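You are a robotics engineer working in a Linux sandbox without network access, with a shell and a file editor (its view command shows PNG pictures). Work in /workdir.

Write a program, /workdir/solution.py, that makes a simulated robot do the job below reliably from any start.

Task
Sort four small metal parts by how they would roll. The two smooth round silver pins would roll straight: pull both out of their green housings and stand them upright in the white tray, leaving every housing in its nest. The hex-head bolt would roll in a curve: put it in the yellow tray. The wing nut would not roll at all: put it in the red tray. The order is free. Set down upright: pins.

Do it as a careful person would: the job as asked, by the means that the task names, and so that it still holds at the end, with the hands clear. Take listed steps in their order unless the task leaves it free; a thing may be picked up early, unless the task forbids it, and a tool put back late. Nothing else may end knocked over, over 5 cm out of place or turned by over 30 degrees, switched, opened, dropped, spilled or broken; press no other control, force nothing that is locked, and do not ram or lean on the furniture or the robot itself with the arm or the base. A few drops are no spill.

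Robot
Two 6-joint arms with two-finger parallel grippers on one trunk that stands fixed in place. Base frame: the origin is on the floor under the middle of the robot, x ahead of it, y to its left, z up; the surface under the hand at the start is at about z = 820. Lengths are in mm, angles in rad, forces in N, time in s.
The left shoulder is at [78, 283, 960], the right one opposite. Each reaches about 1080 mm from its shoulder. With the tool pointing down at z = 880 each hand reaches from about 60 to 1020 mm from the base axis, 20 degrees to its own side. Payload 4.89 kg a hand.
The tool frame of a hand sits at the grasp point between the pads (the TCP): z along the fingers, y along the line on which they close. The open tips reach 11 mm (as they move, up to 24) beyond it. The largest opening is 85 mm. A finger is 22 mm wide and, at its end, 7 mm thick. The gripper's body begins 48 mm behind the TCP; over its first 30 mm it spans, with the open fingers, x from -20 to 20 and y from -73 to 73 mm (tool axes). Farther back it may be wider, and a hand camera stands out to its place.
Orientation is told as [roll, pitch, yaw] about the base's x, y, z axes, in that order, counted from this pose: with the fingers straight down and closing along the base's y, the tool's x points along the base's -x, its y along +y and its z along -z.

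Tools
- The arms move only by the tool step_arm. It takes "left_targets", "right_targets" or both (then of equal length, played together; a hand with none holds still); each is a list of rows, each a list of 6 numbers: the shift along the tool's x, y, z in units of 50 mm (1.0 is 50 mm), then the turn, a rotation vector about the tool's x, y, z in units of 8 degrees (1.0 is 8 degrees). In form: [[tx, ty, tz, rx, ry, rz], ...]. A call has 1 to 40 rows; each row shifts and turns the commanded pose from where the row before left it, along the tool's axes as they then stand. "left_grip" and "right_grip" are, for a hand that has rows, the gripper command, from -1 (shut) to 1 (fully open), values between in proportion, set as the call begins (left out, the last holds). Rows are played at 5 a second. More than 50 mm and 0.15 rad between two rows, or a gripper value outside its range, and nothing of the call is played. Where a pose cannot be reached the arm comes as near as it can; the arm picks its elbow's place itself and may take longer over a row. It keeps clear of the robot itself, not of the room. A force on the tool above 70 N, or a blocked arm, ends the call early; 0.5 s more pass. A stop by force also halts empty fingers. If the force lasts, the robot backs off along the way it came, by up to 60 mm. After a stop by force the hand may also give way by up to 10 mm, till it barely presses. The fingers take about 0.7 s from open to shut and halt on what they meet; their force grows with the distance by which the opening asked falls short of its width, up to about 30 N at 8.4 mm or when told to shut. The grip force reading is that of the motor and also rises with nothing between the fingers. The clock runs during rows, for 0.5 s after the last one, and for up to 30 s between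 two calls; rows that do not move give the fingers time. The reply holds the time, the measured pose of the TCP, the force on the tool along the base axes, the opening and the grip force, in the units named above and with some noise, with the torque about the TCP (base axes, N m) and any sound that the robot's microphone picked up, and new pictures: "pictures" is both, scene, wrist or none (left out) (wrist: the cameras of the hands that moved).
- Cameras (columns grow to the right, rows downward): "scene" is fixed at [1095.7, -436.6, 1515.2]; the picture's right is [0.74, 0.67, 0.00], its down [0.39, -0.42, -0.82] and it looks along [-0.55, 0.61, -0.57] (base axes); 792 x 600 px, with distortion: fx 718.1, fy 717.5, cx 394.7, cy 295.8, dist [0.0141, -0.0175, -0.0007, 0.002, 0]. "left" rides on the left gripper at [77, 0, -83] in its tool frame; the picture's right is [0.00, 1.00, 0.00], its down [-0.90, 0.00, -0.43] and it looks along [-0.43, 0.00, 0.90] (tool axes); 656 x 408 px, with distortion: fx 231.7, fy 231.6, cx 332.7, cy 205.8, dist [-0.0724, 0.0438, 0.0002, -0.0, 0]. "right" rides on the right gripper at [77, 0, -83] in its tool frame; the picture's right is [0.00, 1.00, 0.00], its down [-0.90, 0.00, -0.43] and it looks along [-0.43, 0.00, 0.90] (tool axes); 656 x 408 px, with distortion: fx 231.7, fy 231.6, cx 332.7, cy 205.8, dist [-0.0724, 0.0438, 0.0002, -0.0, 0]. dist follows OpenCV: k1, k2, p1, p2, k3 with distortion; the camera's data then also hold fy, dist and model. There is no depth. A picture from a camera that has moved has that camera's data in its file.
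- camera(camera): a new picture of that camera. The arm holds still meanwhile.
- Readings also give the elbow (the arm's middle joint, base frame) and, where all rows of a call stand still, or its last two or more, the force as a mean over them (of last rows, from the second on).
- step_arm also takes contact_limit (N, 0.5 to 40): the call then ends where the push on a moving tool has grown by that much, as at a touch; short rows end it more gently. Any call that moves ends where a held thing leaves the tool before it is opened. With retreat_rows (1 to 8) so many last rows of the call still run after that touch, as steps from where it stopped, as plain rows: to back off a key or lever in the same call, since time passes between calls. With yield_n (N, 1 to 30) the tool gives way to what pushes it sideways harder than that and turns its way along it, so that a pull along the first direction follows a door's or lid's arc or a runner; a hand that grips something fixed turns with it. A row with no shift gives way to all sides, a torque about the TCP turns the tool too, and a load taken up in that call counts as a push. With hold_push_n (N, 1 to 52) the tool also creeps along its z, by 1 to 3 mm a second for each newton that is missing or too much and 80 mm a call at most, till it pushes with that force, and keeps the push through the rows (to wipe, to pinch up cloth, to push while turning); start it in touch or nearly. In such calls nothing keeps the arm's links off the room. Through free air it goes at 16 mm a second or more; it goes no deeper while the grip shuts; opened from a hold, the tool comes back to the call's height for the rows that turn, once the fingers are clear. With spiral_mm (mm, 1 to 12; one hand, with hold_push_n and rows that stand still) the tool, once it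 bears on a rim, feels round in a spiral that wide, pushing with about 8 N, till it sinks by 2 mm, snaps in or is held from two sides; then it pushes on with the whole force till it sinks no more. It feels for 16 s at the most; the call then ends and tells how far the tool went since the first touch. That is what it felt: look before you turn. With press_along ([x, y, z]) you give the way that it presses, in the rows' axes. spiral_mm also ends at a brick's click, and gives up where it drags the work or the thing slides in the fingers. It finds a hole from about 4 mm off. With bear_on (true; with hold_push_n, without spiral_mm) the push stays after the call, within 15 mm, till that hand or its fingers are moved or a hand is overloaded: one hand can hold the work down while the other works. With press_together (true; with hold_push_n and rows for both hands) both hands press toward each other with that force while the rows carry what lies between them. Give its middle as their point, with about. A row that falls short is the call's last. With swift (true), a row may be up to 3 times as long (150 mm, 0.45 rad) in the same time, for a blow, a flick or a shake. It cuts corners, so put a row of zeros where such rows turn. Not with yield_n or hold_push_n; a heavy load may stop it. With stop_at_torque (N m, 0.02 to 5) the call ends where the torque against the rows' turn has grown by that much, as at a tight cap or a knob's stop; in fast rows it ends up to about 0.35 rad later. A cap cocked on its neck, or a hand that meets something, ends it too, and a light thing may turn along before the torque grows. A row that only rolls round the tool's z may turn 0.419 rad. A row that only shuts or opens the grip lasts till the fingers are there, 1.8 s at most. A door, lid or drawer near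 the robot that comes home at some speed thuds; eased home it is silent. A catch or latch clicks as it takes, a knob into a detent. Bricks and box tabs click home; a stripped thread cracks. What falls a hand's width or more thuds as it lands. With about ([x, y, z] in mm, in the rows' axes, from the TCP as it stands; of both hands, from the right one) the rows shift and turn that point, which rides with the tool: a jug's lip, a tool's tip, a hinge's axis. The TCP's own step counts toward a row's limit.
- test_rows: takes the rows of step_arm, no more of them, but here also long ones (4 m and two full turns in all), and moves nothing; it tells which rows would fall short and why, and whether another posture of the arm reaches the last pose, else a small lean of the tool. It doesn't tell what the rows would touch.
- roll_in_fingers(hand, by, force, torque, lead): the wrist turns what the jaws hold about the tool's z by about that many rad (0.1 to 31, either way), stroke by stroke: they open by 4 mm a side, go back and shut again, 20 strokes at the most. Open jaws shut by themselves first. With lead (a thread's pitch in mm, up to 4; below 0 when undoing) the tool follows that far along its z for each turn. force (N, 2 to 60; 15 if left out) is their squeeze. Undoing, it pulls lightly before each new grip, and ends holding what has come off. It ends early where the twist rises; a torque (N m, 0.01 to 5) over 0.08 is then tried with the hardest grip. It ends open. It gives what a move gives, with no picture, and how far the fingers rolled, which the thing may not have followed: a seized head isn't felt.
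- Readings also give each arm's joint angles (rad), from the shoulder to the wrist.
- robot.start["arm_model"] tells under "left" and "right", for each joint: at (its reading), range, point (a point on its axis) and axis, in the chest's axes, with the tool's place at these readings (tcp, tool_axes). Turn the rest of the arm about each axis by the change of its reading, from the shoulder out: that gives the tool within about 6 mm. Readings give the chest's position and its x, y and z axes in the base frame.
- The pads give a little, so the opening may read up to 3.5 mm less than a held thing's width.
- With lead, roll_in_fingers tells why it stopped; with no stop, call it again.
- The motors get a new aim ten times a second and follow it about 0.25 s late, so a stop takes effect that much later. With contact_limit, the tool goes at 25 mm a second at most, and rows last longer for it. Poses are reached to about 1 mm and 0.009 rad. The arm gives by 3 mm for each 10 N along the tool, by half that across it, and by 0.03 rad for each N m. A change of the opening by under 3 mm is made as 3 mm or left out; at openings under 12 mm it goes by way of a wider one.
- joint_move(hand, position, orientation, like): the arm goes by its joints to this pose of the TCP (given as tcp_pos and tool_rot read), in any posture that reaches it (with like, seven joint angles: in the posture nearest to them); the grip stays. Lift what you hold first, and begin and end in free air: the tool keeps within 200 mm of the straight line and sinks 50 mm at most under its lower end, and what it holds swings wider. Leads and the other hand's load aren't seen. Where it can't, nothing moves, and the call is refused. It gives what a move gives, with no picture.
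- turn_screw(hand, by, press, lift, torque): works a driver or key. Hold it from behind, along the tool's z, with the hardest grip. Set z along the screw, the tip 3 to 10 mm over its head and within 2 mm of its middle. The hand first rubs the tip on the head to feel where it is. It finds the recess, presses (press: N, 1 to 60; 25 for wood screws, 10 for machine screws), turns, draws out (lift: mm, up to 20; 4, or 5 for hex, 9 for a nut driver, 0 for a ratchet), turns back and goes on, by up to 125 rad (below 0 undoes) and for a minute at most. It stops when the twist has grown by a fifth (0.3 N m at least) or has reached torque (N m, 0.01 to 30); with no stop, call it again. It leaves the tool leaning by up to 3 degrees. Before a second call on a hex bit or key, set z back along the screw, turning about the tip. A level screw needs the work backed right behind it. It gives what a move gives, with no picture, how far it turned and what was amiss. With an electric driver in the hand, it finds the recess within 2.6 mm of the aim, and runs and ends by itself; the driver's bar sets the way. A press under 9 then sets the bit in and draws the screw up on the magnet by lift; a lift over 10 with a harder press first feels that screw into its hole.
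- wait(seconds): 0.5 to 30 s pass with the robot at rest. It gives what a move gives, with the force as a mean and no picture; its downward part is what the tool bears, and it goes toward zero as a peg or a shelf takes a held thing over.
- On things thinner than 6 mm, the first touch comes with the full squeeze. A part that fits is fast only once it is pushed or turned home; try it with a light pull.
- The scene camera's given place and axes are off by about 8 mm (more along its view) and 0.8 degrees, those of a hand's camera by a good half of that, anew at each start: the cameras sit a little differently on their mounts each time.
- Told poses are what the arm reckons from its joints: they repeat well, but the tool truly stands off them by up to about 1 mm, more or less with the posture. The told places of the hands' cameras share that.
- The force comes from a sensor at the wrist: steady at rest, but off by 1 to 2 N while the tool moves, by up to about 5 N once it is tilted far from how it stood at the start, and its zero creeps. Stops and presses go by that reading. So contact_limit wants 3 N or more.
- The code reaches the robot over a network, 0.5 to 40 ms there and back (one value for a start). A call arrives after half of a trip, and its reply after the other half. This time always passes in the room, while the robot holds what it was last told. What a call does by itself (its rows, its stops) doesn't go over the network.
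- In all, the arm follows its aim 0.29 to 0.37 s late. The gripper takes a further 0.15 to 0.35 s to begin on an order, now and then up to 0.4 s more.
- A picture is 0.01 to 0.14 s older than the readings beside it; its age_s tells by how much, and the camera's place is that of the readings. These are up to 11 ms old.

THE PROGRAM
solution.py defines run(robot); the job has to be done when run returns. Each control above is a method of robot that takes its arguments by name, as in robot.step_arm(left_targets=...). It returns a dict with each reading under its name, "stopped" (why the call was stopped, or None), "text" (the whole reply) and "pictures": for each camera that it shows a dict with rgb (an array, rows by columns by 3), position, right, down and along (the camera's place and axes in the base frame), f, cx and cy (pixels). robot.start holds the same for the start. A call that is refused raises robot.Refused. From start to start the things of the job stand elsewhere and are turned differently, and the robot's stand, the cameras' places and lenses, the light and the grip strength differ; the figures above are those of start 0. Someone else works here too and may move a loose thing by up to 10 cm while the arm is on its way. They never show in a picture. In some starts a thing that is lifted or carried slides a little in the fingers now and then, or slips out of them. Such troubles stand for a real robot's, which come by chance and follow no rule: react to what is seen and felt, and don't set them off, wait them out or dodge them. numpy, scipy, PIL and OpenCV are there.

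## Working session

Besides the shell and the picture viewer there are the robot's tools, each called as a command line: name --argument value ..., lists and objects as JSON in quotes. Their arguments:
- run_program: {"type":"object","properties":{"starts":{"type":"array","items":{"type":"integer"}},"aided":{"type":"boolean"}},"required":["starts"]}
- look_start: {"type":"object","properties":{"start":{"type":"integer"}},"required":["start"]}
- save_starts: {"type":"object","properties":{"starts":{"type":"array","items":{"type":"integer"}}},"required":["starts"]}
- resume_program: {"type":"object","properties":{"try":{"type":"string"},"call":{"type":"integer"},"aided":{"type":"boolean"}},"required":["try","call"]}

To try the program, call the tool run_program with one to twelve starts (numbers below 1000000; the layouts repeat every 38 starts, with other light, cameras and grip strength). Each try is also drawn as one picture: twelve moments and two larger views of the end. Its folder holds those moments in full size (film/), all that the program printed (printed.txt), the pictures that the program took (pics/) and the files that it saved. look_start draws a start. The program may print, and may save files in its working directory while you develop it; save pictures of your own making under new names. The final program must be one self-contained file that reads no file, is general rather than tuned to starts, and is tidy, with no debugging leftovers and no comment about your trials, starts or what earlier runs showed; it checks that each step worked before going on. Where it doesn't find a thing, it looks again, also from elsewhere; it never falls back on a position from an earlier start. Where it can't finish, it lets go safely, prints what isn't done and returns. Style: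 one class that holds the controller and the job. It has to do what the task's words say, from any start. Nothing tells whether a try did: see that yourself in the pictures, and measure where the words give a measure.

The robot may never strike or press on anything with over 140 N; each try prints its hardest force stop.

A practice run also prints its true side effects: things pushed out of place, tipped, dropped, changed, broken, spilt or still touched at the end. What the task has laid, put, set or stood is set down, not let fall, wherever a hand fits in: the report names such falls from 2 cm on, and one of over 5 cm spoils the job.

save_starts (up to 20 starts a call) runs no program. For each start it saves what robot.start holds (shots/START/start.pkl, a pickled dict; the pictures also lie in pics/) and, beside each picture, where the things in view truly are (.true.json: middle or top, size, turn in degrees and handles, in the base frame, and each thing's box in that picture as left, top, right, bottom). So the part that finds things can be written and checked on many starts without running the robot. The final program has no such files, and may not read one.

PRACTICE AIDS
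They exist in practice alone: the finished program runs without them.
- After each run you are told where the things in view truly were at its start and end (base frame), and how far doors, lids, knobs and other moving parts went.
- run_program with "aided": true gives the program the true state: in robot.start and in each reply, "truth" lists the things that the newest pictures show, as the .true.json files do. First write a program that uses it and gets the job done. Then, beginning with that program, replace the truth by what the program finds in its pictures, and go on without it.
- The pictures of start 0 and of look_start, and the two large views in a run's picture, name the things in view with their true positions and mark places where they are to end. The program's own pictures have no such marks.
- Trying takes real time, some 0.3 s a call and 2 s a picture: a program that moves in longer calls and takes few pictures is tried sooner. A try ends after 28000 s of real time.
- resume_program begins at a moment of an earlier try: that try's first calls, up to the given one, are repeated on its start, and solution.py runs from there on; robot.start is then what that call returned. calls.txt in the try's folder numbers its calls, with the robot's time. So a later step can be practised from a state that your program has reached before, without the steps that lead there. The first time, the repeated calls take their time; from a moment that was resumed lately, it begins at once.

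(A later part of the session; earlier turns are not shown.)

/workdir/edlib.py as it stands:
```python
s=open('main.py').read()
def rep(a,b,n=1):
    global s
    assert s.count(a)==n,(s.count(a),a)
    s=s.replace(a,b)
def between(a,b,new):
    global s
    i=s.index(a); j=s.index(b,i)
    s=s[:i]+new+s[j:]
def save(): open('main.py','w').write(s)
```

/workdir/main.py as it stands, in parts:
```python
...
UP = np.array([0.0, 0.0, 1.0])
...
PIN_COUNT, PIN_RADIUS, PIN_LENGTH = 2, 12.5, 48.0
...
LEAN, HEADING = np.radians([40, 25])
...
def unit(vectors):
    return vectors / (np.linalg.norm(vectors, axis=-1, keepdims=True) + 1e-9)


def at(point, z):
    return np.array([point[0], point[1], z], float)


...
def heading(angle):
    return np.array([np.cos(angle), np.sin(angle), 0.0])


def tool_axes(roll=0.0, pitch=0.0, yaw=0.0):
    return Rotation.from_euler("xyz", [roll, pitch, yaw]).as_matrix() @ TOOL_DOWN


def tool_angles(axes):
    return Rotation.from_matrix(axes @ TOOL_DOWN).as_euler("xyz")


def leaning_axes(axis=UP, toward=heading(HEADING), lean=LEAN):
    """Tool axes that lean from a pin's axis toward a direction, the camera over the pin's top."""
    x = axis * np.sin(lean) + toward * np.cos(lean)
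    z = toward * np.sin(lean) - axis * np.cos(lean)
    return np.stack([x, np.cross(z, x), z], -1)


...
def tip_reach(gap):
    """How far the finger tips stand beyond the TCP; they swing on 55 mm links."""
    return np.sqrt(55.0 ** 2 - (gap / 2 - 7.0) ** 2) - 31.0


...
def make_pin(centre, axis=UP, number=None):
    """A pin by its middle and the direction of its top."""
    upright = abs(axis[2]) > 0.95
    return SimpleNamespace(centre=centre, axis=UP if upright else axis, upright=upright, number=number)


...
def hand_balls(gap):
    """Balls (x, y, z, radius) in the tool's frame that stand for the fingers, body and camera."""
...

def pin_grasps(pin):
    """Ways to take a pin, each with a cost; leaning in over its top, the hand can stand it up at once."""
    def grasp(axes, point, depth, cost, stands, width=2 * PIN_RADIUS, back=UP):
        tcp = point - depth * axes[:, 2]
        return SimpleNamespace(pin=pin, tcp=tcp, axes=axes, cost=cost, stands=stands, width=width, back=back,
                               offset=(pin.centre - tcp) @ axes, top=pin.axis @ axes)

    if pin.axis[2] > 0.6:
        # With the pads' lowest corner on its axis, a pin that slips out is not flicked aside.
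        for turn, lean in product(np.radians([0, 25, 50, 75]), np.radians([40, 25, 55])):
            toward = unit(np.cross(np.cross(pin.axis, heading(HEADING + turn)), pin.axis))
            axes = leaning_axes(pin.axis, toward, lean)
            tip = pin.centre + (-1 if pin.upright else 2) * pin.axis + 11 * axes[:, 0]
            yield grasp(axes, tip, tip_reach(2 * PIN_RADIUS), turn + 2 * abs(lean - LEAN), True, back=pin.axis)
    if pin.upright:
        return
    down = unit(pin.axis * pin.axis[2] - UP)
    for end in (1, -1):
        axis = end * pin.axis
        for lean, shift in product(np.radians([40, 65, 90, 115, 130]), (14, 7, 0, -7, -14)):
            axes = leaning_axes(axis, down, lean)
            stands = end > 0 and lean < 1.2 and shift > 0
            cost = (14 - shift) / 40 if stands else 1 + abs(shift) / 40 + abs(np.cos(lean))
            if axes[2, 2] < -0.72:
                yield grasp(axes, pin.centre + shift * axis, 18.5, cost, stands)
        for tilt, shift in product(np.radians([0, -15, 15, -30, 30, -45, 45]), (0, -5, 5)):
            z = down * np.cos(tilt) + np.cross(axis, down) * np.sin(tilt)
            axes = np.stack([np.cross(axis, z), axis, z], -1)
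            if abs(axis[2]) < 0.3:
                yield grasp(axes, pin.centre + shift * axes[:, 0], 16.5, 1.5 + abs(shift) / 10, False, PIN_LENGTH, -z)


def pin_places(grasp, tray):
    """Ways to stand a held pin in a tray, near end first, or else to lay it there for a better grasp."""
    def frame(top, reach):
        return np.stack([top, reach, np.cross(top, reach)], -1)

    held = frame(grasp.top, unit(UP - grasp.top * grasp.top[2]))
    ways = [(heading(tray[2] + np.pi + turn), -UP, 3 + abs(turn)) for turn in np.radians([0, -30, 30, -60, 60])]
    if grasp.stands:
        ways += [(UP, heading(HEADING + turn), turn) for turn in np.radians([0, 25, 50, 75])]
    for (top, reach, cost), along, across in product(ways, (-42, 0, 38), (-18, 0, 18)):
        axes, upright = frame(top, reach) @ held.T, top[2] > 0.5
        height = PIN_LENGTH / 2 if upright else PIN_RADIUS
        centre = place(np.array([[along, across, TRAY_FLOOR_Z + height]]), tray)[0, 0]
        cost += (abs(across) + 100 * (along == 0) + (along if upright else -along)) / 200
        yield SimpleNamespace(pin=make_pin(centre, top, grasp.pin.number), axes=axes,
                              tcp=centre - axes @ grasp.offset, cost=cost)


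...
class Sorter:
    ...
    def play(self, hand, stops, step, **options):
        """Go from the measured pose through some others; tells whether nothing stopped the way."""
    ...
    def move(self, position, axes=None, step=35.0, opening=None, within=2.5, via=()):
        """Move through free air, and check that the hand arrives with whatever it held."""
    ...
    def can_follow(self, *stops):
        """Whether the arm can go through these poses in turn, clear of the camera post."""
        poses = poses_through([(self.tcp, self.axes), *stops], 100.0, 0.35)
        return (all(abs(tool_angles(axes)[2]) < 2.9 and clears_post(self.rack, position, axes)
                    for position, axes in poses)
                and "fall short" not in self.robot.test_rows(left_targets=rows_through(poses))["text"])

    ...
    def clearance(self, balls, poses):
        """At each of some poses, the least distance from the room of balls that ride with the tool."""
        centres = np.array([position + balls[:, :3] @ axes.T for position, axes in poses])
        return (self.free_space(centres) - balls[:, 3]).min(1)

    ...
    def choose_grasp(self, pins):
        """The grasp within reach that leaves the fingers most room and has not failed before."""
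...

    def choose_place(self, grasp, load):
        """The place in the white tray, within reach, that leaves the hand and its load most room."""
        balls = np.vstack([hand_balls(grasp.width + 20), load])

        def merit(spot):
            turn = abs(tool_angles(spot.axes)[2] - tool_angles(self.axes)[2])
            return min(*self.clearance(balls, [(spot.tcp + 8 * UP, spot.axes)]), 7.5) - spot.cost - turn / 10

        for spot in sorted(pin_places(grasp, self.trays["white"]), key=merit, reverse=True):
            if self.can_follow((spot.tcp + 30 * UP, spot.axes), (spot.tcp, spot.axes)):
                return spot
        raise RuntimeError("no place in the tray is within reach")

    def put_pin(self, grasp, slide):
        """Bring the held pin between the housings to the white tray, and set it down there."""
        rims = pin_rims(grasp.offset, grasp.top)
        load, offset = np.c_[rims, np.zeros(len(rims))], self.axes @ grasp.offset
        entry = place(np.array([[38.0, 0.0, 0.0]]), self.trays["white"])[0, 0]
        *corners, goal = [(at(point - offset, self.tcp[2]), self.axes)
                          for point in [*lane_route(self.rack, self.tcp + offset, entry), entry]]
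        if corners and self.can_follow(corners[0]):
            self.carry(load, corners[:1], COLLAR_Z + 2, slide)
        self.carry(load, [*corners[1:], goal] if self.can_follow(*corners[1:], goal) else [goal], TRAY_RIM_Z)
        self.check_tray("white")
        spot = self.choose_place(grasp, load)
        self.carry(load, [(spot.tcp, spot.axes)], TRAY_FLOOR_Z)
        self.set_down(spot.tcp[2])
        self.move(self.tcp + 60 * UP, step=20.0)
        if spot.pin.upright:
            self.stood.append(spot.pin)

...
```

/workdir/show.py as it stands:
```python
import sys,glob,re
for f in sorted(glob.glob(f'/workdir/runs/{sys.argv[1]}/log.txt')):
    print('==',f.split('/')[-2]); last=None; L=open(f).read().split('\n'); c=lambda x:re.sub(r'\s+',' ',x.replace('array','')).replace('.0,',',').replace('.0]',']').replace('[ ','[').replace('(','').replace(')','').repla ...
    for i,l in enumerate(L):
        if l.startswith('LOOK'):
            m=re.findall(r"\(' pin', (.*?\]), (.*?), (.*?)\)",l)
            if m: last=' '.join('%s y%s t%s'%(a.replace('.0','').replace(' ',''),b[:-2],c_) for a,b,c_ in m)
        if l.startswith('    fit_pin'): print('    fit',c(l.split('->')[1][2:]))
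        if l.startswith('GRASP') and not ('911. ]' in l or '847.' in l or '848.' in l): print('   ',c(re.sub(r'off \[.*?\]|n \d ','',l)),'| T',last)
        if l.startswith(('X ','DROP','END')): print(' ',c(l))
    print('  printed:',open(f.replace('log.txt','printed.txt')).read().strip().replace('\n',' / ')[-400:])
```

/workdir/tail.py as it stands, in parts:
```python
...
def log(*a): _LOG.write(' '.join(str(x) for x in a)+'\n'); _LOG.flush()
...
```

```bash
cd /workdir; python3 show.py '018_*'; grep -h SLIDE runs/018_*/log.txt | cut -d' ' -f2- | tr '\n' ';'
```

```text
== 018_start40
  X DROP [-7 -0 20] tilt 0 far
    fit  [963.4,177.6,931 ],[0,0,100],1.26
    GRASP [963.4 177.6 931 ] [0 0 100] stands True rot [0 40 -155] open 49.0 cost 0.0 | T [550,53,848] y-90 t0 [963,178,931] y-91 t0
  X END 89s [[550,53,848],0,[629,54,848],0]
  X DROP [-11 -5 13] tilt 44 near
    fit  [861 ,173.1,923 ],[-62,-25,74],0.67
    fit  [861.2,173.4,922.8],[-63,-26,73],0.68
    fit  [970.7,174.4,915 ],[0,0,100],0.49
    fit  [861 ,173.1,923 ],[-62,-25,74],0.62
    fit  [920.2,185.9,900 ],[99,11,0],0.61
    fit  [992.5,198.9,914 ],[-96,29,-5],0.46
    fit  [912.5,201.4,902.7],[99,11,-7],0.49
    fit  [1113 ,179.1,831.7],[-99,10,-7],0.39
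    GRASP [861.2 173.4 922.8] [-63 -26 73] stands True rot [0 -3 23] open 49.0 cost 0.0 | T [550,53,848] y-90 t0 [860,174,924] y-93 t44
  X END 167s [[550,53,848],0,[631,53,848],0]
  X DROP [2 1 0] tilt 0 far
  X END 45s [[550,53,848],0,[629,53,848],0]
  X DROP [-39 -1 -9] tilt 90 near
    fit  [833.2,181.6,902.5],[100,1,5],1.15
    GRASP [833.2 181.6 902.5] [-100 -1 -5] stands True rot [0 -28 1] open 49.0 cost 0.0 | T [550,53,848] y-90 t0 [832,178,902] y89 t90
  X END 94s [[549,54,848],0,[632,56,848],0]
  X DROP [2 2 0] tilt 0 far
  X END 44s [[549,54,848],0,[629,53,848],0]
  X DROP [-35 -9 -9] tilt 90 near
    fit  [837.4,170.9,901 ],[96,27,4],1.33
    GRASP [837.4 170.9 901 ] [-96 -27 -4] stands True rot [-0 -27 16] open 49.0 cost 0.0 | T [549,54,848] y-87 t0 [836,170,902] y-74 t90
  X END 94s [[549,54,848],0,[631,54,848],0]
  printed: 
== 018_start44
  X DROP [6 5 14] tilt 22 far
    fit  [979.7,133.9,924.8],[32,18,93],0.8
    fit  [979.7,133.6,925.1],[32,16,93],0.77
    fit  [979.9,133.9,924.8],[31,19,93],0.82
    fit  [914.2,148.9,905 ],[-100,-0,-6],0.55
    fit  [961.2,92.9,901.2],[-100,10,0],0.48
    fit  [988.2,135.4,931 ],[0,0,100],0.45
    GRASP [979.9 133.9 924.8] [31 19 93] stands True rot [0 43 -148] open 49.0 cost 0.0 | T [547,3,848] y-90 t0 [979,134,925] y-95 t22
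  X END 144s [[547,3,848],0,[627,1,848],0]
  X DROP [6 5 14] tilt 26 near
    fit  [879.3,134.3,923.8],[33,21,92],0.81
    fit  [879.1,134 ,924.6],[33,19,92],0.75
    fit  [879.3,134.3,924.1],[34,20,92],0.8
    fit  [1007.8,126.8,903.5],[5,100,-2],0.53
    fit  [914.6,177 ,905.2],[100,5,-7],0.48
    fit  [957.1,113.3,915 ],[0,0,100],0.63
    fit  [1008.6,128 ,904.2],[-12,99,7],0.49
    fit  [922.6,153.5,901.2],[99,13,-5],0.52
    GRASP [879.3 134.3 923.8] [33 21 92] stands True rot [0 17 -148] open 49.0 cost 0.0 | T [547,3,848] y-90 t0 [878,134,925] y-104 t26
  X END 159s [[547,3,848],0,[628,3,848],0]
  X real slip
  X DROP [-338 -130 -63] tilt 0 far
    fit  [635.5,0.1,847 ],[0,0,100],1.43
  X END 70s [[547,3,848],0,[628,2,848],0]
  X DROP [29 -24 1] tilt 116 near
    fit  [889.9,105 ,928.5],[-22,-67,70],0.56
    fit  [911.9,110.3,905.5],[-62,78,9],0.81
    fit  [911.1,110.8,905.5],[-62,78,9],0.84
    fit  [913.1,116 ,902 ],[-63,77,7],0.66
    fit  [889.1,105.8,928.5],[-26,-64,72],0.64
    fit  [1007.9,127 ,903 ],[5,100,-2],0.48
    fit  [912.1,110.3,905.5],[-64,76,9],0.75
    fit  [905.1,105.8,906.5],[-51,85,13],0.85
    GRASP [905.1 105.8 906.5] [51 -85 -13] stands False rot [-8 15 -151] open 72.0 cost 2.0 | T [547,3,848] y-90 t0 [901,105,912] y-146 t116
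    fit  [904.1,103.9,910.7],[-60,64,48],0.97
  X END 192s [[547,3,848],0,[903,104,912],116]
  printed: pins: the fingers did not close on the pin alone / the fingers cannot get at a pin
== 018_start56
  X real slip
  X DROP [-350 -80 -63] tilt 0 far
    fit  [679.7,45.7,834 ],[-96,29,0],0.25
    fit  [673.7,99.2,847 ],[0,0,100],1.22
  X END 81s [[596,54,848],0,[675,54,848],0]
  X real slip
  X DROP [-285 -158 -75] tilt 90 near
    fit  [646.9,25.8,837 ],[-94,35,5],0.3
    fit  [638.2,22.5,839 ],[-100,-1,-6],1.08
    fit  [638.2,22.5,839 ],[-100,-1,-6],1.13
    GRASP [638.2 22.5 839 ] [-100 -1 -6] stands False rot [-3 0 91] open 72.0 cost 2.0 | T [593,57,848] y-92 t0 [637,21,836] y-87 t90
    fit  [679.2,62.9,835.2],[100,5,2],1.34
    GRASP [679.2 62.9 835.2] [-100 -5 -2] stands True rot [-0 -26 3] open 49.0 cost 0.0 | T [593,57,848] y-92 t0 [678,62,837] y-88 t90
    fit  [692.4,80.1,837.5],[-23,97,7],0.27
    fit  [647.4,60.1,837 ],[-19,98,7],1.46
    GRASP [647.4 60.1 837 ] [-19 98 7] stands True rot [-0 -21 -79] open 39.0 cost 0.0 | T [593,57,848] y-92 t0 [646,58,837] y12 t90
  X END 246s [[593,57,848],0,[677,65,848],0]
  X DROP [1 3 0] tilt 0 far
  X END 44s [[593,57,848],0,[677,66,848],0]
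  X DROP [-12 0 20] tilt 0 near
    fit  [911 ,178.1,931 ],[0,0,100],1.39
    GRASP [911 178.1 931 ] [0 0 100] stands True rot [0 40 -155] open 49.0 cost 0.0 | T [593,57,848] y-92 t0 [910,179,931] y-74 t0
  X END 83s [[593,57,848],0,[676,65,848],0]
  X DROP [-23 -28 0] tilt 115 far
    fit  [1001.6,150.3,911.5],[64,64,43],1.17
  X END 53s [[593,57,848],0,[1000,150,911],115]
  printed: pins: the fingers are empty / the fingers cannot get at a pin
0.7 0.0;2.8 0.0;0.0 0.0;3.0 0.0;0.0 0.0;0.0 18.0;0.0 0.0;3.0 0.0;0.0 0.0;0.0 18.0;0.0 0.0;1.2 0.0;0.0 0.0;0.0 18.0;1.7 0.0;2.0 0.0;0.0 0.0;0.0 18.0;0.0 0.0;0.0 18.0;0.0 0.0;0.0 0.0;0.0 0.0;18.0 0.0;0.0 0.0;0.0 0.0;0.0 0.0;0.0 0.0;0.0 18.0;0.0 18.0;0.0 18.0;0.0 0.0;2.0 0.0;0.0 0.0;0.7 0.0;0.0 0.0;
```

```bash
cd /workdir && grep -h -B6 -A5 "SLIDE 18" runs/018_*/log.txt | cut -c1-200 | grep -v "^LOOK"; cat > ed6.py <<'E'
from edlib import *
between('def pin_grasps(','def pin_places(','''def pin_grasps(pin):
    """Ways to take a pin, each with a cost; leaning in over its top, the hand can stand it up at once."""
    def grasp(axes, point, depth, cost, stands, width=2 * PIN_RADIUS):
        tcp = point - depth * axes[:, 2]
        back = unit(UP - axes[2, 1] * axes[:, 1]) if width < PIN_LENGTH else -axes[:, 2]
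        return SimpleNamespace(pin=pin, tcp=tcp, axes=axes, cost=cost + 3 * abs(axes[2, 1]), stands=stands,
                               width=width, back=back, offset=(pin.centre - tcp) @ axes, top=pin.axis @ axes)

    if pin.upright:
        # With the pads' lowest corner on its axis, a pin that slips out is not flicked aside.
        for turn, lean in product(np.radians([0, 25, 50, 75]), np.radians([40, 25, 55])):
            axes = leaning_axes(UP, heading(HEADING + turn), lean)
            corner = pin.centre - UP + 11 * axes[:, 0]
            yield grasp(axes, corner, tip_reach(2 * PIN_RADIUS), turn + 2 * abs(lean - LEAN), True)
        return
    down = unit(pin.axis * pin.axis[2] - UP)
    for end, roll in product((1, -1), np.radians(np.arange(0, 360, 15))):
        axis = end * pin.axis
        toward = down * np.cos(roll) + np.cross(axis, down) * np.sin(roll)
        for lean, shift in product(np.radians([40, 52, 65, 78, 90, 102, 115, 128]), (14, 7, 0, -7, -14)):
            axes = leaning_axes(axis, toward, lean)
            stands = end > 0 and lean < 1.2 and shift > 0
            cost = (14 - shift) / 40 if stands else 1 + abs(shift) / 40 + abs(np.cos(lean))
            if axes[2, 2] < -0.6 and abs(axes[2, 1]) < 0.55:
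                yield grasp(axes, pin.centre + shift * axis, 18.5, cost, stands)
        axes = np.stack([np.cross(axis, toward), axis, toward], -1)
        if abs(axis[2]) < 0.3 and toward[2] < -0.65:
            for shift in (0, -5, 5):
                yield grasp(axes, pin.centre + shift * axes[:, 0], 16.5, 1.5 + abs(shift) / 10, False, PIN_LENGTH)


''')
between('    def choose_place(','    def put_pin(','''    def choose_place(self, grasp, load):
        """The place in the white tray, within reach, that leaves the hand and its load most room."""
        balls, ranked = np.vstack([hand_balls(grasp.width + 20), load]), []
        for spot in pin_places(grasp, self.trays["white"]):
            room = min(*self.clearance(balls, [(spot.tcp + 8 * UP, spot.axes)]), 7.5)
            turn = abs(tool_angles(spot.axes)[2] - tool_angles(self.axes)[2])
            if room > 0:
                ranked.append((room - spot.cost - turn / 10, spot))
        for _, spot in sorted(ranked, key=lambda entry: -entry[0]):
            if self.can_follow((spot.tcp + 30 * UP, spot.axes), (spot.tcp, spot.axes)):
                return spot
        raise RuntimeError("no place in the tray suits this grasp")

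''')
save()
E
python3 ed6.py; awk 'length>120' main.py; cat > job_probe.py <<'E'
def JOB(d):
    d.mount=np.zeros(4); d.play('right',[(np.array([350.,-450,1200]),tool_axes())],35.)
    d.move(np.array([600.,50,1000]),leaning_axes()); rng=np.random.default_rng(1)
    for rx,ry in ((871,49),(921,99),(871,-51),(871,149)):
        d.rack=np.array([rx,ry,0.]); d.trays={c:np.array([rx-281,ry-44+k*140,0.]) for c,k in(('white',0),('yellow',1),('red',-1))}
        for nest in (0,100):
            out=''
            for a in range(0,360,30):
                h=heading(np.radians(a)); o=np.array([rx+nest,ry+80,0.])
                for kind,pin in (('p',make_pin(at(o+37*h,911.5),unit(h*.9-.43*UP),0)),('f',make_pin(at(o+47*h,902.5),h,0)),('c',make_pin(at(o+9*h,924.5),unit(h*.42+.9*UP),0))):
                    d.other_pins=[]
                    try:
                        g,op=d.choose_grasp([pin]); out+=kind
                    except LookupError: out+='-'
                out+=' '
            log('X',rx,ry,nest,out)
E
cat main.py tail.py job_probe.py > solution.py; python3 -c "import solution"
```

```text
t48 feel [915.6 176.6 935.2] [  -0.   40. -155.] err [-0.2  0.1 -0.3] F [0.6, -1.2, 0.7] gap 49.1 0.1 
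    fit_top (array([922.5, 178.6, 932.4]), 0.6)
t51 move [915.3 176.7 963.1] [  -0.   40. -155.] err [ 0.5 -0.8 -0.4] F [0.1, -1.4, -1.2] gap 24.8 22.8 
    fit_top (array([922.2, 178.6, 942. ]), 0.74)
SLIDE 18.0 0.0
   via [(916, 176, 981), (891, 176, 981), (866, 176, 981)]
t54 move [866.4 175.9 981.3] [  -0.   40. -155.] err [-0.5  0.2  0.5] F [0.2, -0.7, -0.8] gap 24.8 23.0 
   via [(866, 176, 981), (866, 150, 981), (866, 124, 981), (866, 98, 981), (866, 72, 981), (858, 55, 981), (833, 55, 981), (808, 55, 981), (783, 55, 981), (758, 54, 981), (731, 53, 969), (705, 51, 945
t62 move [669.9  49.8 945.3] [  -0.   40. -155.] err [ 0.5 -0.1 -0.1] F [0.5, -1.6, -1.0] gap 24.8 22.1 
```

run_program --starts '[40]' --aided true

```text
start 40: the program ran to its end; ended at 1300 s after 9173 calls; force stops 0; side effects: none; picture: runs/019_start40/film.png
truly, at the start (base frame, mm): short aluminium pin middle [871.0, 179.0, 911.0], turned -90.0 degrees; pass tray top [590.0, 55.0, 822.0], turned -90.0 degrees; short aluminium pin middle [972.0, 179.0, 911.0], turned -90.0 degrees; bolt middle [424.0, -40.0, 829.0], turned 80.0 degrees; hold tray middle [590.0, 195.0, 837.0], turned -90.0 degrees; wing nut middle [375.0, -45.0, 830.0], turned -118.0 degrees; reject tray middle [590.0, -85.0, 837.0], turned -90.0 degrees; inspect button middle [555.0, 312.0, 880.0], slid to -0.0 (shut 0.0, open 4.0); recipe dial middle [555.0, 367.0, 880.0], turned to -45.0 degrees (shut -45.0, open 45.0); beacon switch middle [555.0, 422.0, 880.0], turned to 90.0 degrees (shut 0.0, open 90.0); camera switch middle [555.0, 475.0, 880.0], turned to 90.0 degrees (shut 0.0, open 90.0); pin block middle [585.0, -225.0, 832.0], turned 0.0 degrees; bearing housing middle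 [772.0, 179.0, 897.0], turned -91.0 degrees; pass tray middle [590.0, 55.0, 837.0], turned -90.0 degrees; laptop power plug middle [540.0, -347.0, 865.0], turned 90.0 degrees; bearing housing middle [772.0, -86.0, 898.0], turned -91.0 degrees
truly, at the end (base frame, mm): short aluminium pin middle [871.0, 179.0, 911.0], turned -90.0 degrees; pass tray top [590.0, 55.0, 822.0], turned -90.0 degrees; short aluminium pin middle [972.0, 179.0, 911.0], turned -90.0 degrees; bolt middle [424.0, -40.0, 829.0], turned 80.0 degrees; hold tray middle [590.0, 195.0, 837.0], turned -90.0 degrees; wing nut middle [375.0, -45.0, 830.0], turned -118.0 degrees; reject tray middle [590.0, -85.0, 837.0], turned -90.0 degrees; pass tray middle [590.0, 55.0, 837.0], turned -90.0 degrees; bearing housing middle [772.0, 99.0, 897.0], turned -90.0 degrees; bearing housing middle [772.0, 179.0, 897.0], turned -91.0 degrees; bearing housing middle [772.0, 19.0, 897.0], turned -90.0 degrees; inspect button middle [555.0, 312.0, 880.0], slid to -0.0 (shut 0.0, open 4.0); bearing housing middle [772.0, -86.0, 898.0], turned -91.0 degrees; recipe dial middle [555.0, 367.0, 880.0], turned to -45.0 degrees (shut -45.0, open 45.0); bearing housing middle [871.0, 99.0, 897.0], turned -90.0 degrees; bearing housing middle [871.0, 179.0, 897.0], turned -90.0 degrees
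truly, parts that move: inspect button slides from 0 (shut) to 4 (open) mm: -0 at the start, -0 to -0 on the way, -0 at the end; recipe dial turns from -45 (shut) to 45 (open) degrees: -45 at the start, -45 to -45 on the way, -45 at the end; beacon switch turns from 0 (shut) to 90 (open) degrees: 90 at the start, 90 to 90 on the way, 90 at the end; camera switch turns from 0 (shut) to 90 (open) degrees: 90 at the start, 90 to 90 on the way, 90 at the end
```

```bash
cd /workdir; echo '             0   30  60  90  120 150 180 210 240 270 300 330'; grep "^X" runs/019_*/log.txt | awk '{printf "%s %4s %3s ",$2,$3,$4; for(i=5;i<=NF;i++) printf "%s ",$i; print ""}'
```

```text
             0   30  60  90  120 150 180 210 240 270 300 330
871   49   0 pfc pfc pfc pfc pfc pfc pfc pf- pfc pfc pfc pfc 
871   49 100 pfc -fc pfc p-c pfc pfc pfc pf- pfc pfc pfc p-c 
921   99   0 pfc pfc pfc pfc pfc pfc pfc pf- pfc pfc pfc pfc 
921   99 100 -fc -fc pfc pfc pfc pfc pfc pf- pfc pfc pfc p-c 
871  -51   0 pfc pfc pfc pfc pfc pfc pfc pf- pf- pfc pfc pfc 
871  -51 100 --c --c --c --c --c pfc pf- pf- p-- --c --c --c 
871  149   0 pfc pfc pfc pfc pfc pfc pfc pfc pfc pfc pfc pfc 
871  149 100 pfc pfc pfc pfc pfc pfc pfc pf- pfc pfc pfc pfc 
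```

```bash
cd /workdir && cp main.py solution.py && wc -l main.py && sed -n 1,400p main.py
```

```text
1116 main.py
"""Sort two pins, a hex bolt and a wing nut into their trays with the left hand and its camera.

Lengths are in mm and angles in rad, in the base frame. A flat pose is (x, y, yaw).
"""
from itertools import product
from types import SimpleNamespace

import cv2
import numpy as np
from scipy.spatial.transform import Rotation

UP = np.array([0.0, 0.0, 1.0])
TOOL_DOWN = np.diag([-1.0, 1.0, -1.0])
FULL_OPENING = 85.0
TOUCH_FORCE = 6.0
# A held pin may slide this far down in the fingers; the hand and its load keep a margin from the room.
SLIDE, MARGIN = 18.0, 6.0
ATTEMPTS, ROUNDS = 6, 3

TABLE_Z, CLEAR_Z = 820.0, 980.0
TRAY_HALF = np.array([95.0, 62.5])
TRAY_FLOOR_Z, TRAY_RIM_Z = 824.0, 855.0
TRAY_COLOURS = ("white", "yellow", "red")
PARTS = {
    "wing nut": SimpleNamespace(tray="red", lengths=(27, 52)),
    "bolt": SimpleNamespace(tray="yellow", lengths=(54, 85)),
}

PIN_COUNT, PIN_RADIUS, PIN_LENGTH = 2, 12.5, 48.0
NESTS = np.array([[x, y, 0.0] for x in (-100, 0, 100) for y in (-80, 0, 80)])
NEST_Z, FLANGE_Z, COLLAR_Z = 887.0, 892.0, 907.0
COLLAR_RADIUS, COLLAR_WALL = 16.25, 6.5
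# In the rack's frame: its overhanging top, its base, the control box and the camera post.
FIXTURES = np.array([[[-158, -450, 852], [200, 600, 890]], [[-144, -450, 0], [200, 600, 890]],
                     [[-420, 175, 0], [-260, 420, 892]], [[-171, 301, 0], [-131, 381, 1600]]], float)
SURVEY = ((-170, 30), (-70, -110), (-360, -210), (-480, -40), (-400, 90), (-310, -60))
# The hand leans outward and to the left: it reaches farther and the forearm clears the camera post.
LEAN, HEADING = np.radians([40, 25])
SHOULDER = np.array([60.0, 420.0, 0.0])


# ---------------------------------------------------------------- geometry

def unit(vectors):
    return vectors / (np.linalg.norm(vectors, axis=-1, keepdims=True) + 1e-9)


def at(point, z):
    return np.array([point[0], point[1], z], float)


def flat_distance(a, b):
    return float(np.hypot(a[0] - b[0], a[1] - b[1]))


def ring(radius, count):
    angles = np.linspace(0, 2 * np.pi, count, endpoint=False)
    return radius * np.c_[np.cos(angles), np.sin(angles), np.zeros(count)]


def place(shape, poses):
    """The points of a shape (n, 3) at each of the flat poses (m, 3), as (m, n, 3)."""
    poses = np.atleast_2d(poses)
    cos, sin = np.cos(poses[:, 2:]), np.sin(poses[:, 2:])
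    x = poses[:, :1] + cos * shape[:, 0] - sin * shape[:, 1]
    y = poses[:, 1:2] + sin * shape[:, 0] + cos * shape[:, 1]
    return np.stack([x, y, np.broadcast_to(shape[:, 2], x.shape)], -1)


def seen_from(pose, points):
    """Where points lie, seen from above, in the frame of a flat pose."""
    cos, sin = np.cos(pose[2]), np.sin(pose[2])
    return (np.asarray(points)[..., :2] - pose[:2]) @ [[cos, -sin], [sin, cos]]


def outside_tray(tray, points):
    """How far points lie outside a tray's rim, seen from above; negative inside."""
    return (np.abs(seen_from(tray, points)) - TRAY_HALF).max(-1)


def heading(angle):
    return np.array([np.cos(angle), np.sin(angle), 0.0])


def tool_axes(roll=0.0, pitch=0.0, yaw=0.0):
    return Rotation.from_euler("xyz", [roll, pitch, yaw]).as_matrix() @ TOOL_DOWN


def tool_angles(axes):
    return Rotation.from_matrix(axes @ TOOL_DOWN).as_euler("xyz")


def leaning_axes(axis=UP, toward=heading(HEADING), lean=LEAN):
    """Tool axes that lean from a pin's axis toward a direction, the camera over the pin's top."""
    x = axis * np.sin(lean) + toward * np.cos(lean)
    z = toward * np.sin(lean) - axis * np.cos(lean)
    return np.stack([x, np.cross(z, x), z], -1)


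def poses_through(stops, step, turn):
    """Tool poses (position, axes) on straight lines through some stops, at most a step and a turn apart."""
    poses = [stops[0]]
    for (start, start_axes), (end, end_axes) in zip(stops, stops[1:]):
        first, last = tool_angles(start_axes), tool_angles(end_axes)
        count = int(np.ceil(max(np.linalg.norm(end - start) / step, np.linalg.norm(last - first) / turn, 1)))
        poses += [(start + share * (end - start), tool_axes(*(first + share * (last - first))))
                  for share in np.arange(1, count + 1) / count]
    return poses


def rows_through(poses):
    return [[*((b - a) @ axes / 50).tolist(), *(Rotation.from_matrix(axes.T @ then).as_rotvec(True) / 8).tolist()]
            for (a, axes), (b, then) in zip(poses, poses[1:])]


def tip_reach(gap):
    """How far the finger tips stand beyond the TCP; they swing on 55 mm links."""
    return np.sqrt(55.0 ** 2 - (gap / 2 - 7.0) ** 2) - 31.0


def search(score, start, span, step, rounds=3):
    """Maximise a vectorised score on ever finer grids; gives the best parameters and score."""
    best, span, step = (np.array(v, float) for v in (start, span, step))
    for _ in range(rounds):
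        ticks = [np.arange(-round(a / b), round(a / b) + 1) * b for a, b in zip(span, step)]
        trials = best + np.stack(np.meshgrid(*ticks), -1).reshape(-1, len(best))
        values = np.concatenate([score(trials[i:i + 4000]) for i in range(0, len(trials), 4000)])
        best, span, step = trials[values.argmax()], np.minimum(span, step), step / 2
    return best, float(values.max())


# ---------------------------------------------------------------- camera

def blur(image, sigma):
    return cv2.GaussianBlur(image, (0, 0), sigma)


def disc(radius):
    return cv2.getStructuringElement(cv2.MORPH_ELLIPSE, (2 * radius + 1, 2 * radius + 1))


def sample(image, pixels):
    return cv2.remap(image, pixels.astype(np.float32), None, cv2.INTER_LINEAR)


def project(view, points):
    local = (points - view.eye) @ view.frame.T
    flat = local[..., :2] / np.maximum(local[..., 2:], 1.0)
    x, y = flat[..., 0], flat[..., 1]
    k1, k2, p1, p2, k3 = view.dist
    r2 = np.minimum(x * x + y * y, 4.0)
    bent = flat * (1 + r2 * (k1 + r2 * (k2 + r2 * k3)))[..., None]
    bent[..., 0] += 2 * p1 * x * y + p2 * (r2 + 2 * x * x)
    bent[..., 1] += 2 * p2 * x * y + p1 * (r2 + 2 * y * y)
    return np.clip(bent * view.focal + view.centre, -5000, 5000)


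def level_grid(view, centre, half, z, cell):
    """The points of a level grid round a centre, and their pixels."""
    xs, ys = (np.arange(c - h, c + h + cell, cell) for c, h in zip(centre, np.broadcast_to(half, 2)))
    grid = np.stack([*np.meshgrid(xs, ys), np.full((len(ys), len(xs)), z)], -1)
    return grid, project(view, grid)


def make_view(picture, tcp, axes, gap, mount):
    """A hand picture with its corrected camera, where it is clear of the fingers, and its edges."""
    frame = np.array([picture["right"], picture["down"], picture["along"]], float)
    view = SimpleNamespace(
        rgb=np.asarray(picture["rgb"], np.float32),
        eye=np.asarray(picture["position"], float) + mount[:3] @ frame,
        frame=Rotation.from_euler("z", mount[3]).as_matrix() @ frame,
        focal=np.array([picture["f"], picture["fy"]]),
        centre=np.array([picture["cx"], picture["cy"]]),
        dist=np.asarray(picture["dist"], float), tcp=tcp, axes=axes, gap=gap, fresh=None)
    view.clear = np.ones(view.rgb.shape[:2], np.float32)
    reach, inner = tip_reach(gap), gap / 2 - 1.5
    pad = [(13, y, z) for y in (inner, inner + 18) for z in (reach - 45, reach + 1.5)]
    links = [(20, inner, reach - 42), (20, inner + 34, reach - 42), (20, inner, -70), (20, 76, -70)]
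    body = [(22, y, z) for y in (0, 40) for z in (-47, -70)]
    for side in (-1, 1):
        for corners in (pad, links, body):
            box = np.array([[x * face, y * side, z] for x, y, z in corners for face in (-1, 1)])
            hull = cv2.convexHull(project(view, tcp + box @ axes.T).astype(np.int32))
            cv2.fillConvexPoly(view.clear, hull, 0.0)
    view.edges = edge_directions(view.rgb) * view.clear[..., None]
    return view


def edge_directions(rgb):
    """Each pixel's edge as a vector at twice its normal's angle, about 1 long at any contrast."""
    image = blur(np.sqrt(rgb + 20), 0.7)
    dx, dy = cv2.Sobel(image, cv2.CV_32F, 1, 0), cv2.Sobel(image, cv2.CV_32F, 0, 1)
    xx, yy, xy = (blur(product.mean(2), 0.6) for product in (dx * dx, dy * dy, dx * dy))
    power = xx + yy
    scale = 0.5 * power + 0.7 * blur(power, 2.5) + 3 * np.percentile(power, 25) + 1e-6
    return np.dstack([xx - yy, 2 * xy]) / scale[..., None]


def support_along(field, pixels, directions):
    """How well the lines of a field of edges run along given directions at given pixels."""
    lines, (x, y) = sample(field, pixels), np.moveaxis(unit(directions), -1, 0)
    return lines[..., 0] * (y * y - x * x) - lines[..., 1] * 2 * x * y


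def edge_support(view, points, tangents):
    """How well the picture's edges run along an outline, on the mean of its points."""
    pixels = project(view, points)
    return support_along(view.edges, pixels, project(view, points + 0.3 * tangents) - pixels).mean(-1)


def fit_mount(view):
    """The camera's shift and twist on its mount, from the outline of the open finger tips."""
    y = view.gap / 2
    edges = [([10, y + t, 9.5], [0, 0, 1]) for t in np.linspace(1, 6, 10)]
    edges += [([t, y, 11], [0, -1, 0]) for t in np.linspace(-8, 8, 10)]
    edges += [([-11, y, 9.5 - t], [0, -1, 0]) for t in np.linspace(3, 22, 10)]
    points, normals = (np.array(v, float) for v in zip(*edges))
    points, normals = (np.vstack([v, v * [1, -1, 1]]) @ view.axes.T for v in (points, normals))
    points += view.tcp
    local = (points - view.eye) @ view.frame.T
    out = 1.2 * unit(project(view, points + normals) - project(view, points))
    light = blur(view.rgb.max(2), 0.8)

    def score(mounts):
        turns = Rotation.from_euler("z", mounts[:, 3:]).as_matrix()
        moved = (local - mounts[:, None, :3]) @ turns.transpose(0, 2, 1)
        pixels = project(view, view.eye + moved @ view.frame)
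        return np.tanh((sample(light, pixels + out) - sample(light, pixels - out)) / 80).mean(1)

    mount, _ = search(score, [0, 0, 0, 0], [12, 12, 12, 0], [0.8, 0.8, 3, 1], 1)
    return search(score, mount, [0.8, 0.8, 3, 0.02], [0.4, 0.4, 1, 0.01], 5)


# ---------------------------------------------------------------- trays and loose parts

def tint(rgb, colour):
    red, green, blue = np.moveaxis(rgb, -1, 0)
    if colour == "red":
        return red - np.maximum(green, blue)
    return np.minimum(red, green) - blue if colour == "yellow" else rgb.min(-1)


def colour_of(rgb):
    colour = max(("red", "yellow"), key=lambda name: tint(rgb, name))
    return colour if tint(rgb, colour) > 0.3 * rgb.max() else "white"


def tray_outline(grow, z=TRAY_RIM_Z):
    """16 points along each of a tray's four sides, so far outside its rim."""
    (long, short), t = TRAY_HALF + grow, np.linspace(-1, 1, 16)
    sides = [np.c_[t * (long - 15), np.full(16, side * short)] for side in (-1, 1)]
    sides += [np.c_[np.full(16, side * long), t * (short - 15)] for side in (-1, 1)]
    return np.c_[np.vstack(sides), np.full(64, z)]


def fit_tray(view, colour, guess, hidden=0.0):
    """Fit a tray's rim near a guess; a side that is out of sight scores as given by hidden."""
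    shade = blur(tint(view.rgb, colour), 0.6)

    def score(poses):
        inner, outer = (project(view, place(tray_outline(grow), poses)) for grow in (-1.5, 3.0))
        seen = (sample(view.clear, inner) * sample(view.clear, outer)).reshape(-1, 4, 16)
        step = np.tanh((sample(shade, inner) - sample(shade, outer)) / 20).reshape(-1, 4, 16)
        sides = ((step * seen).sum(2) + 2 * hidden) / (seen.sum(2) + 2)
        return np.sort(sides, axis=1) @ [0.3, 0.3, 0.2, 0.2]

    pose, value = search(score, guess, [4, 4, 0.03], [2, 2, 0.015])
    pixels = project(view, place(tray_outline(-35.0, TRAY_FLOOR_Z), pose))
    floor = sample(view.rgb, pixels)[sample(view.clear, pixels) > 0.99]
    return pose, value if len(floor) > 10 and colour_of(np.median(floor, 0)) == colour else 0.0


def find_tray(view, colour):
    """The flat pose of the tray of this colour if its whole rim is in the picture, else None."""
    cell = 3.0
    grid, pixels = level_grid(view, (560, view.eye[1]), (300, 520), TRAY_RIM_Z, cell)
    shade = sample(blur(tint(view.rgb, colour), 0.6), pixels)
    seen = cv2.erode(sample(view.clear, pixels), disc(2))
    slopes = np.dstack([cv2.Sobel(shade, cv2.CV_32F, *order) / 4 * seen for order in ((1, 0), (0, 1))])
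    slopes /= np.linalg.norm(slopes, axis=2, keepdims=True) + 15
    guesses = []
    for yaw in np.radians(np.arange(-90, 90, 3)):
        inner, outer = (place(tray_outline(grow), [0, 0, yaw])[0, :, :2] for grow in (-1.5, 3.0))
        pattern = np.zeros((81, 81, 2), np.float32)
        columns, rows = np.round((inner + outer) / 2 / cell).astype(int).T + 40
        pattern[rows, columns] = inner - outer
        match = cv2.matchTemplate(slopes, pattern, cv2.TM_CCORR)
        for _ in range(3):
            _, value, _, (column, row) = cv2.minMaxLoc(match)
            guesses.append((value, *grid[row + 40, column + 40, :2], yaw))
            cv2.circle(match, (column, row), 12, 0.0, -1)
    fits = [fit_tray(view, colour, guess[1:]) for guess in sorted(guesses, reverse=True)[:20]]
    pose, value = max(fits, key=lambda fit: fit[1])
    return pose if value > 0.68 else None


def tray_walls(view, tray, grid):
    """Where a tray's rim and outer walls cover a level grid of 1 mm cells."""
    def outline(grow, z):
        corners = np.array([[x, y, 0.0] for x in (-1, 1) for y in (-1, 1)]) * [*(TRAY_HALF + grow), 0]
        rays = place(corners + z * UP, tray)[0] - view.eye
        points = view.eye + rays * (grid[0, 0, 2] - view.eye[2]) / rays[:, 2:] - grid[0, 0]
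        return cv2.convexHull(points[:, :2].astype(np.int32))

    rim, foot = outline(0.0, TRAY_RIM_Z), outline(-9.0, TABLE_Z)
    walls = np.zeros(grid.shape[:2], np.uint8)
    cv2.fillConvexPoly(walls, cv2.convexHull(np.vstack([rim, foot])), 1)
    cv2.fillConvexPoly(walls, rim, 0)
    cv2.polylines(walls, [rim], True, 1, 5)
    return cv2.dilate(walls, disc(4)) > 0


def find_islands(view, trays, half):
    """Small things on the bare table or a tray's floor: patches of fine detail in a smooth ground.

    Gives the flat pose of each, its yaw along its length, and that length.
    """
    light = blur(np.sqrt(view.rgb.mean(2) + 20), 0.8)
    detail = blur(np.abs(cv2.Laplacian(light, cv2.CV_32F, ksize=3)), 1.2)
    grid, pixels = level_grid(view, view.tcp[:2], half, TABLE_Z + 9, 1.0)
    detail, light, seen = sample(detail, pixels), sample(light, pixels), sample(view.clear, pixels) > 0.99
    seen[[0, -1]] = seen[:, [0, -1]] = False
    noise = max(0.03 * np.median(light[seen]), 2.8 * np.percentile(detail[seen], 25))
    smooth = cv2.morphologyEx(((detail < noise) & seen).astype(np.uint8), cv2.MORPH_OPEN, disc(3))
    _, areas, stats, _ = cv2.connectedComponentsWithStats(smooth, connectivity=4)
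    ground = areas == 1 + stats[1:, cv2.CC_STAT_AREA].argmax()
    walls = np.zeros_like(seen)
    for tray in trays:
        ground |= (outside_tray(tray, grid) < 0) & (smooth > 0)
        walls |= tray_walls(view, tray, grid)
    islands = []
    for limit in (noise, 1.7 * noise):
        rough = (((detail > limit) & ~walls) | ~seen).astype(np.uint8)
        _, specks, stats, _ = cv2.connectedComponentsWithStats(rough)
        small = (stats[:, 2:4].max(1) < 80) & (stats[:, cv2.CC_STAT_AREA] > 12)
        small[specks[~seen]] = False
        count, groups = cv2.connectedComponents(cv2.dilate(small[specks].astype(np.uint8), disc(3)))
        for label in range(1, count):
            zone = groups == label
            body = zone & small[specks]
            if body.sum() < 200 or np.percentile(detail[body], 90) < 2.7 * noise:
                continue
            shore = (cv2.dilate(zone.astype(np.uint8), disc(4)) > 0) & ~zone
            points = grid[body][:, :2]
            centre = points.mean(0)
            across, along = np.linalg.eigh(np.cov(points.T))[1].T
            if (ground[shore].sum() > max(0.65 * (shore & ~walls).sum(), 0.3 * shore.sum())
                    and 10 < np.ptp(points @ across) < 35
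                    and all(flat_distance(centre, pose) > 25 for pose, _ in islands)):
                yaw = (np.arctan2(along[1], along[0]) + np.pi / 2) % np.pi - np.pi / 2
                islands.append((np.array([*centre, yaw]), np.ptp(points @ along)))
    return islands


# ---------------------------------------------------------------- rack and pins

def green_share(view):
    red, green, blue = np.moveaxis(view.rgb, -1, 0)
    share = np.clip(2.5 * (green - red) / (green + 20), 0, 1) * (green > blue) * view.clear
    return blur(share, 1.0)


def find_rack(view):
    """The flat pose of the middle of the nine green housings, or None."""
    green = green_share(view)
    collars, gaps = ((NESTS[:, None] + ring(radius, 12) + z * UP).reshape(-1, 3)
                     for radius, z in ((COLLAR_RADIUS, COLLAR_Z - 2), (42, FLANGE_Z)))

    def score(poses):
        on, off = (sample(green, project(view, place(points, poses))) for points in (collars, gaps))
        return (on - off).mean(1)

    pose, _ = search(score, [view.eye[0] + 150, view.eye[1], 0], [200, 250, 0], [10, 10, 1], 1)
    pose, value = search(score, pose, [8, 8, 0.04], [2, 2, 0.01])
    return pose if value > 0.72 else None


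def fit_top(views, guess, span, height_span=0):
    """Fit the round top of an upright pin near a guess; gives its middle and its support."""
    circle = ring(PIN_RADIUS, 36)
    tangents = unit(np.cross(UP, circle))

    def score(tops):
        return np.min([edge_support(view, tops[:, None] + circle, tangents) for view in views], 0)

    return search(score, guess, [span, span, height_span], [1, 1, 1])


def make_pin(centre, axis=UP, number=None):
    """A pin by its middle and the direction of its top."""
    upright = abs(axis[2]) > 0.95
    return SimpleNamespace(centre=centre, axis=UP if upright else axis, upright=upright, number=number)


def pin_foot(pin):
    return pin.centre - PIN_LENGTH / 2 * pin.axis


def pin_rims(centres, axes):
    """Points round both ends and the middle of each pin."""
```

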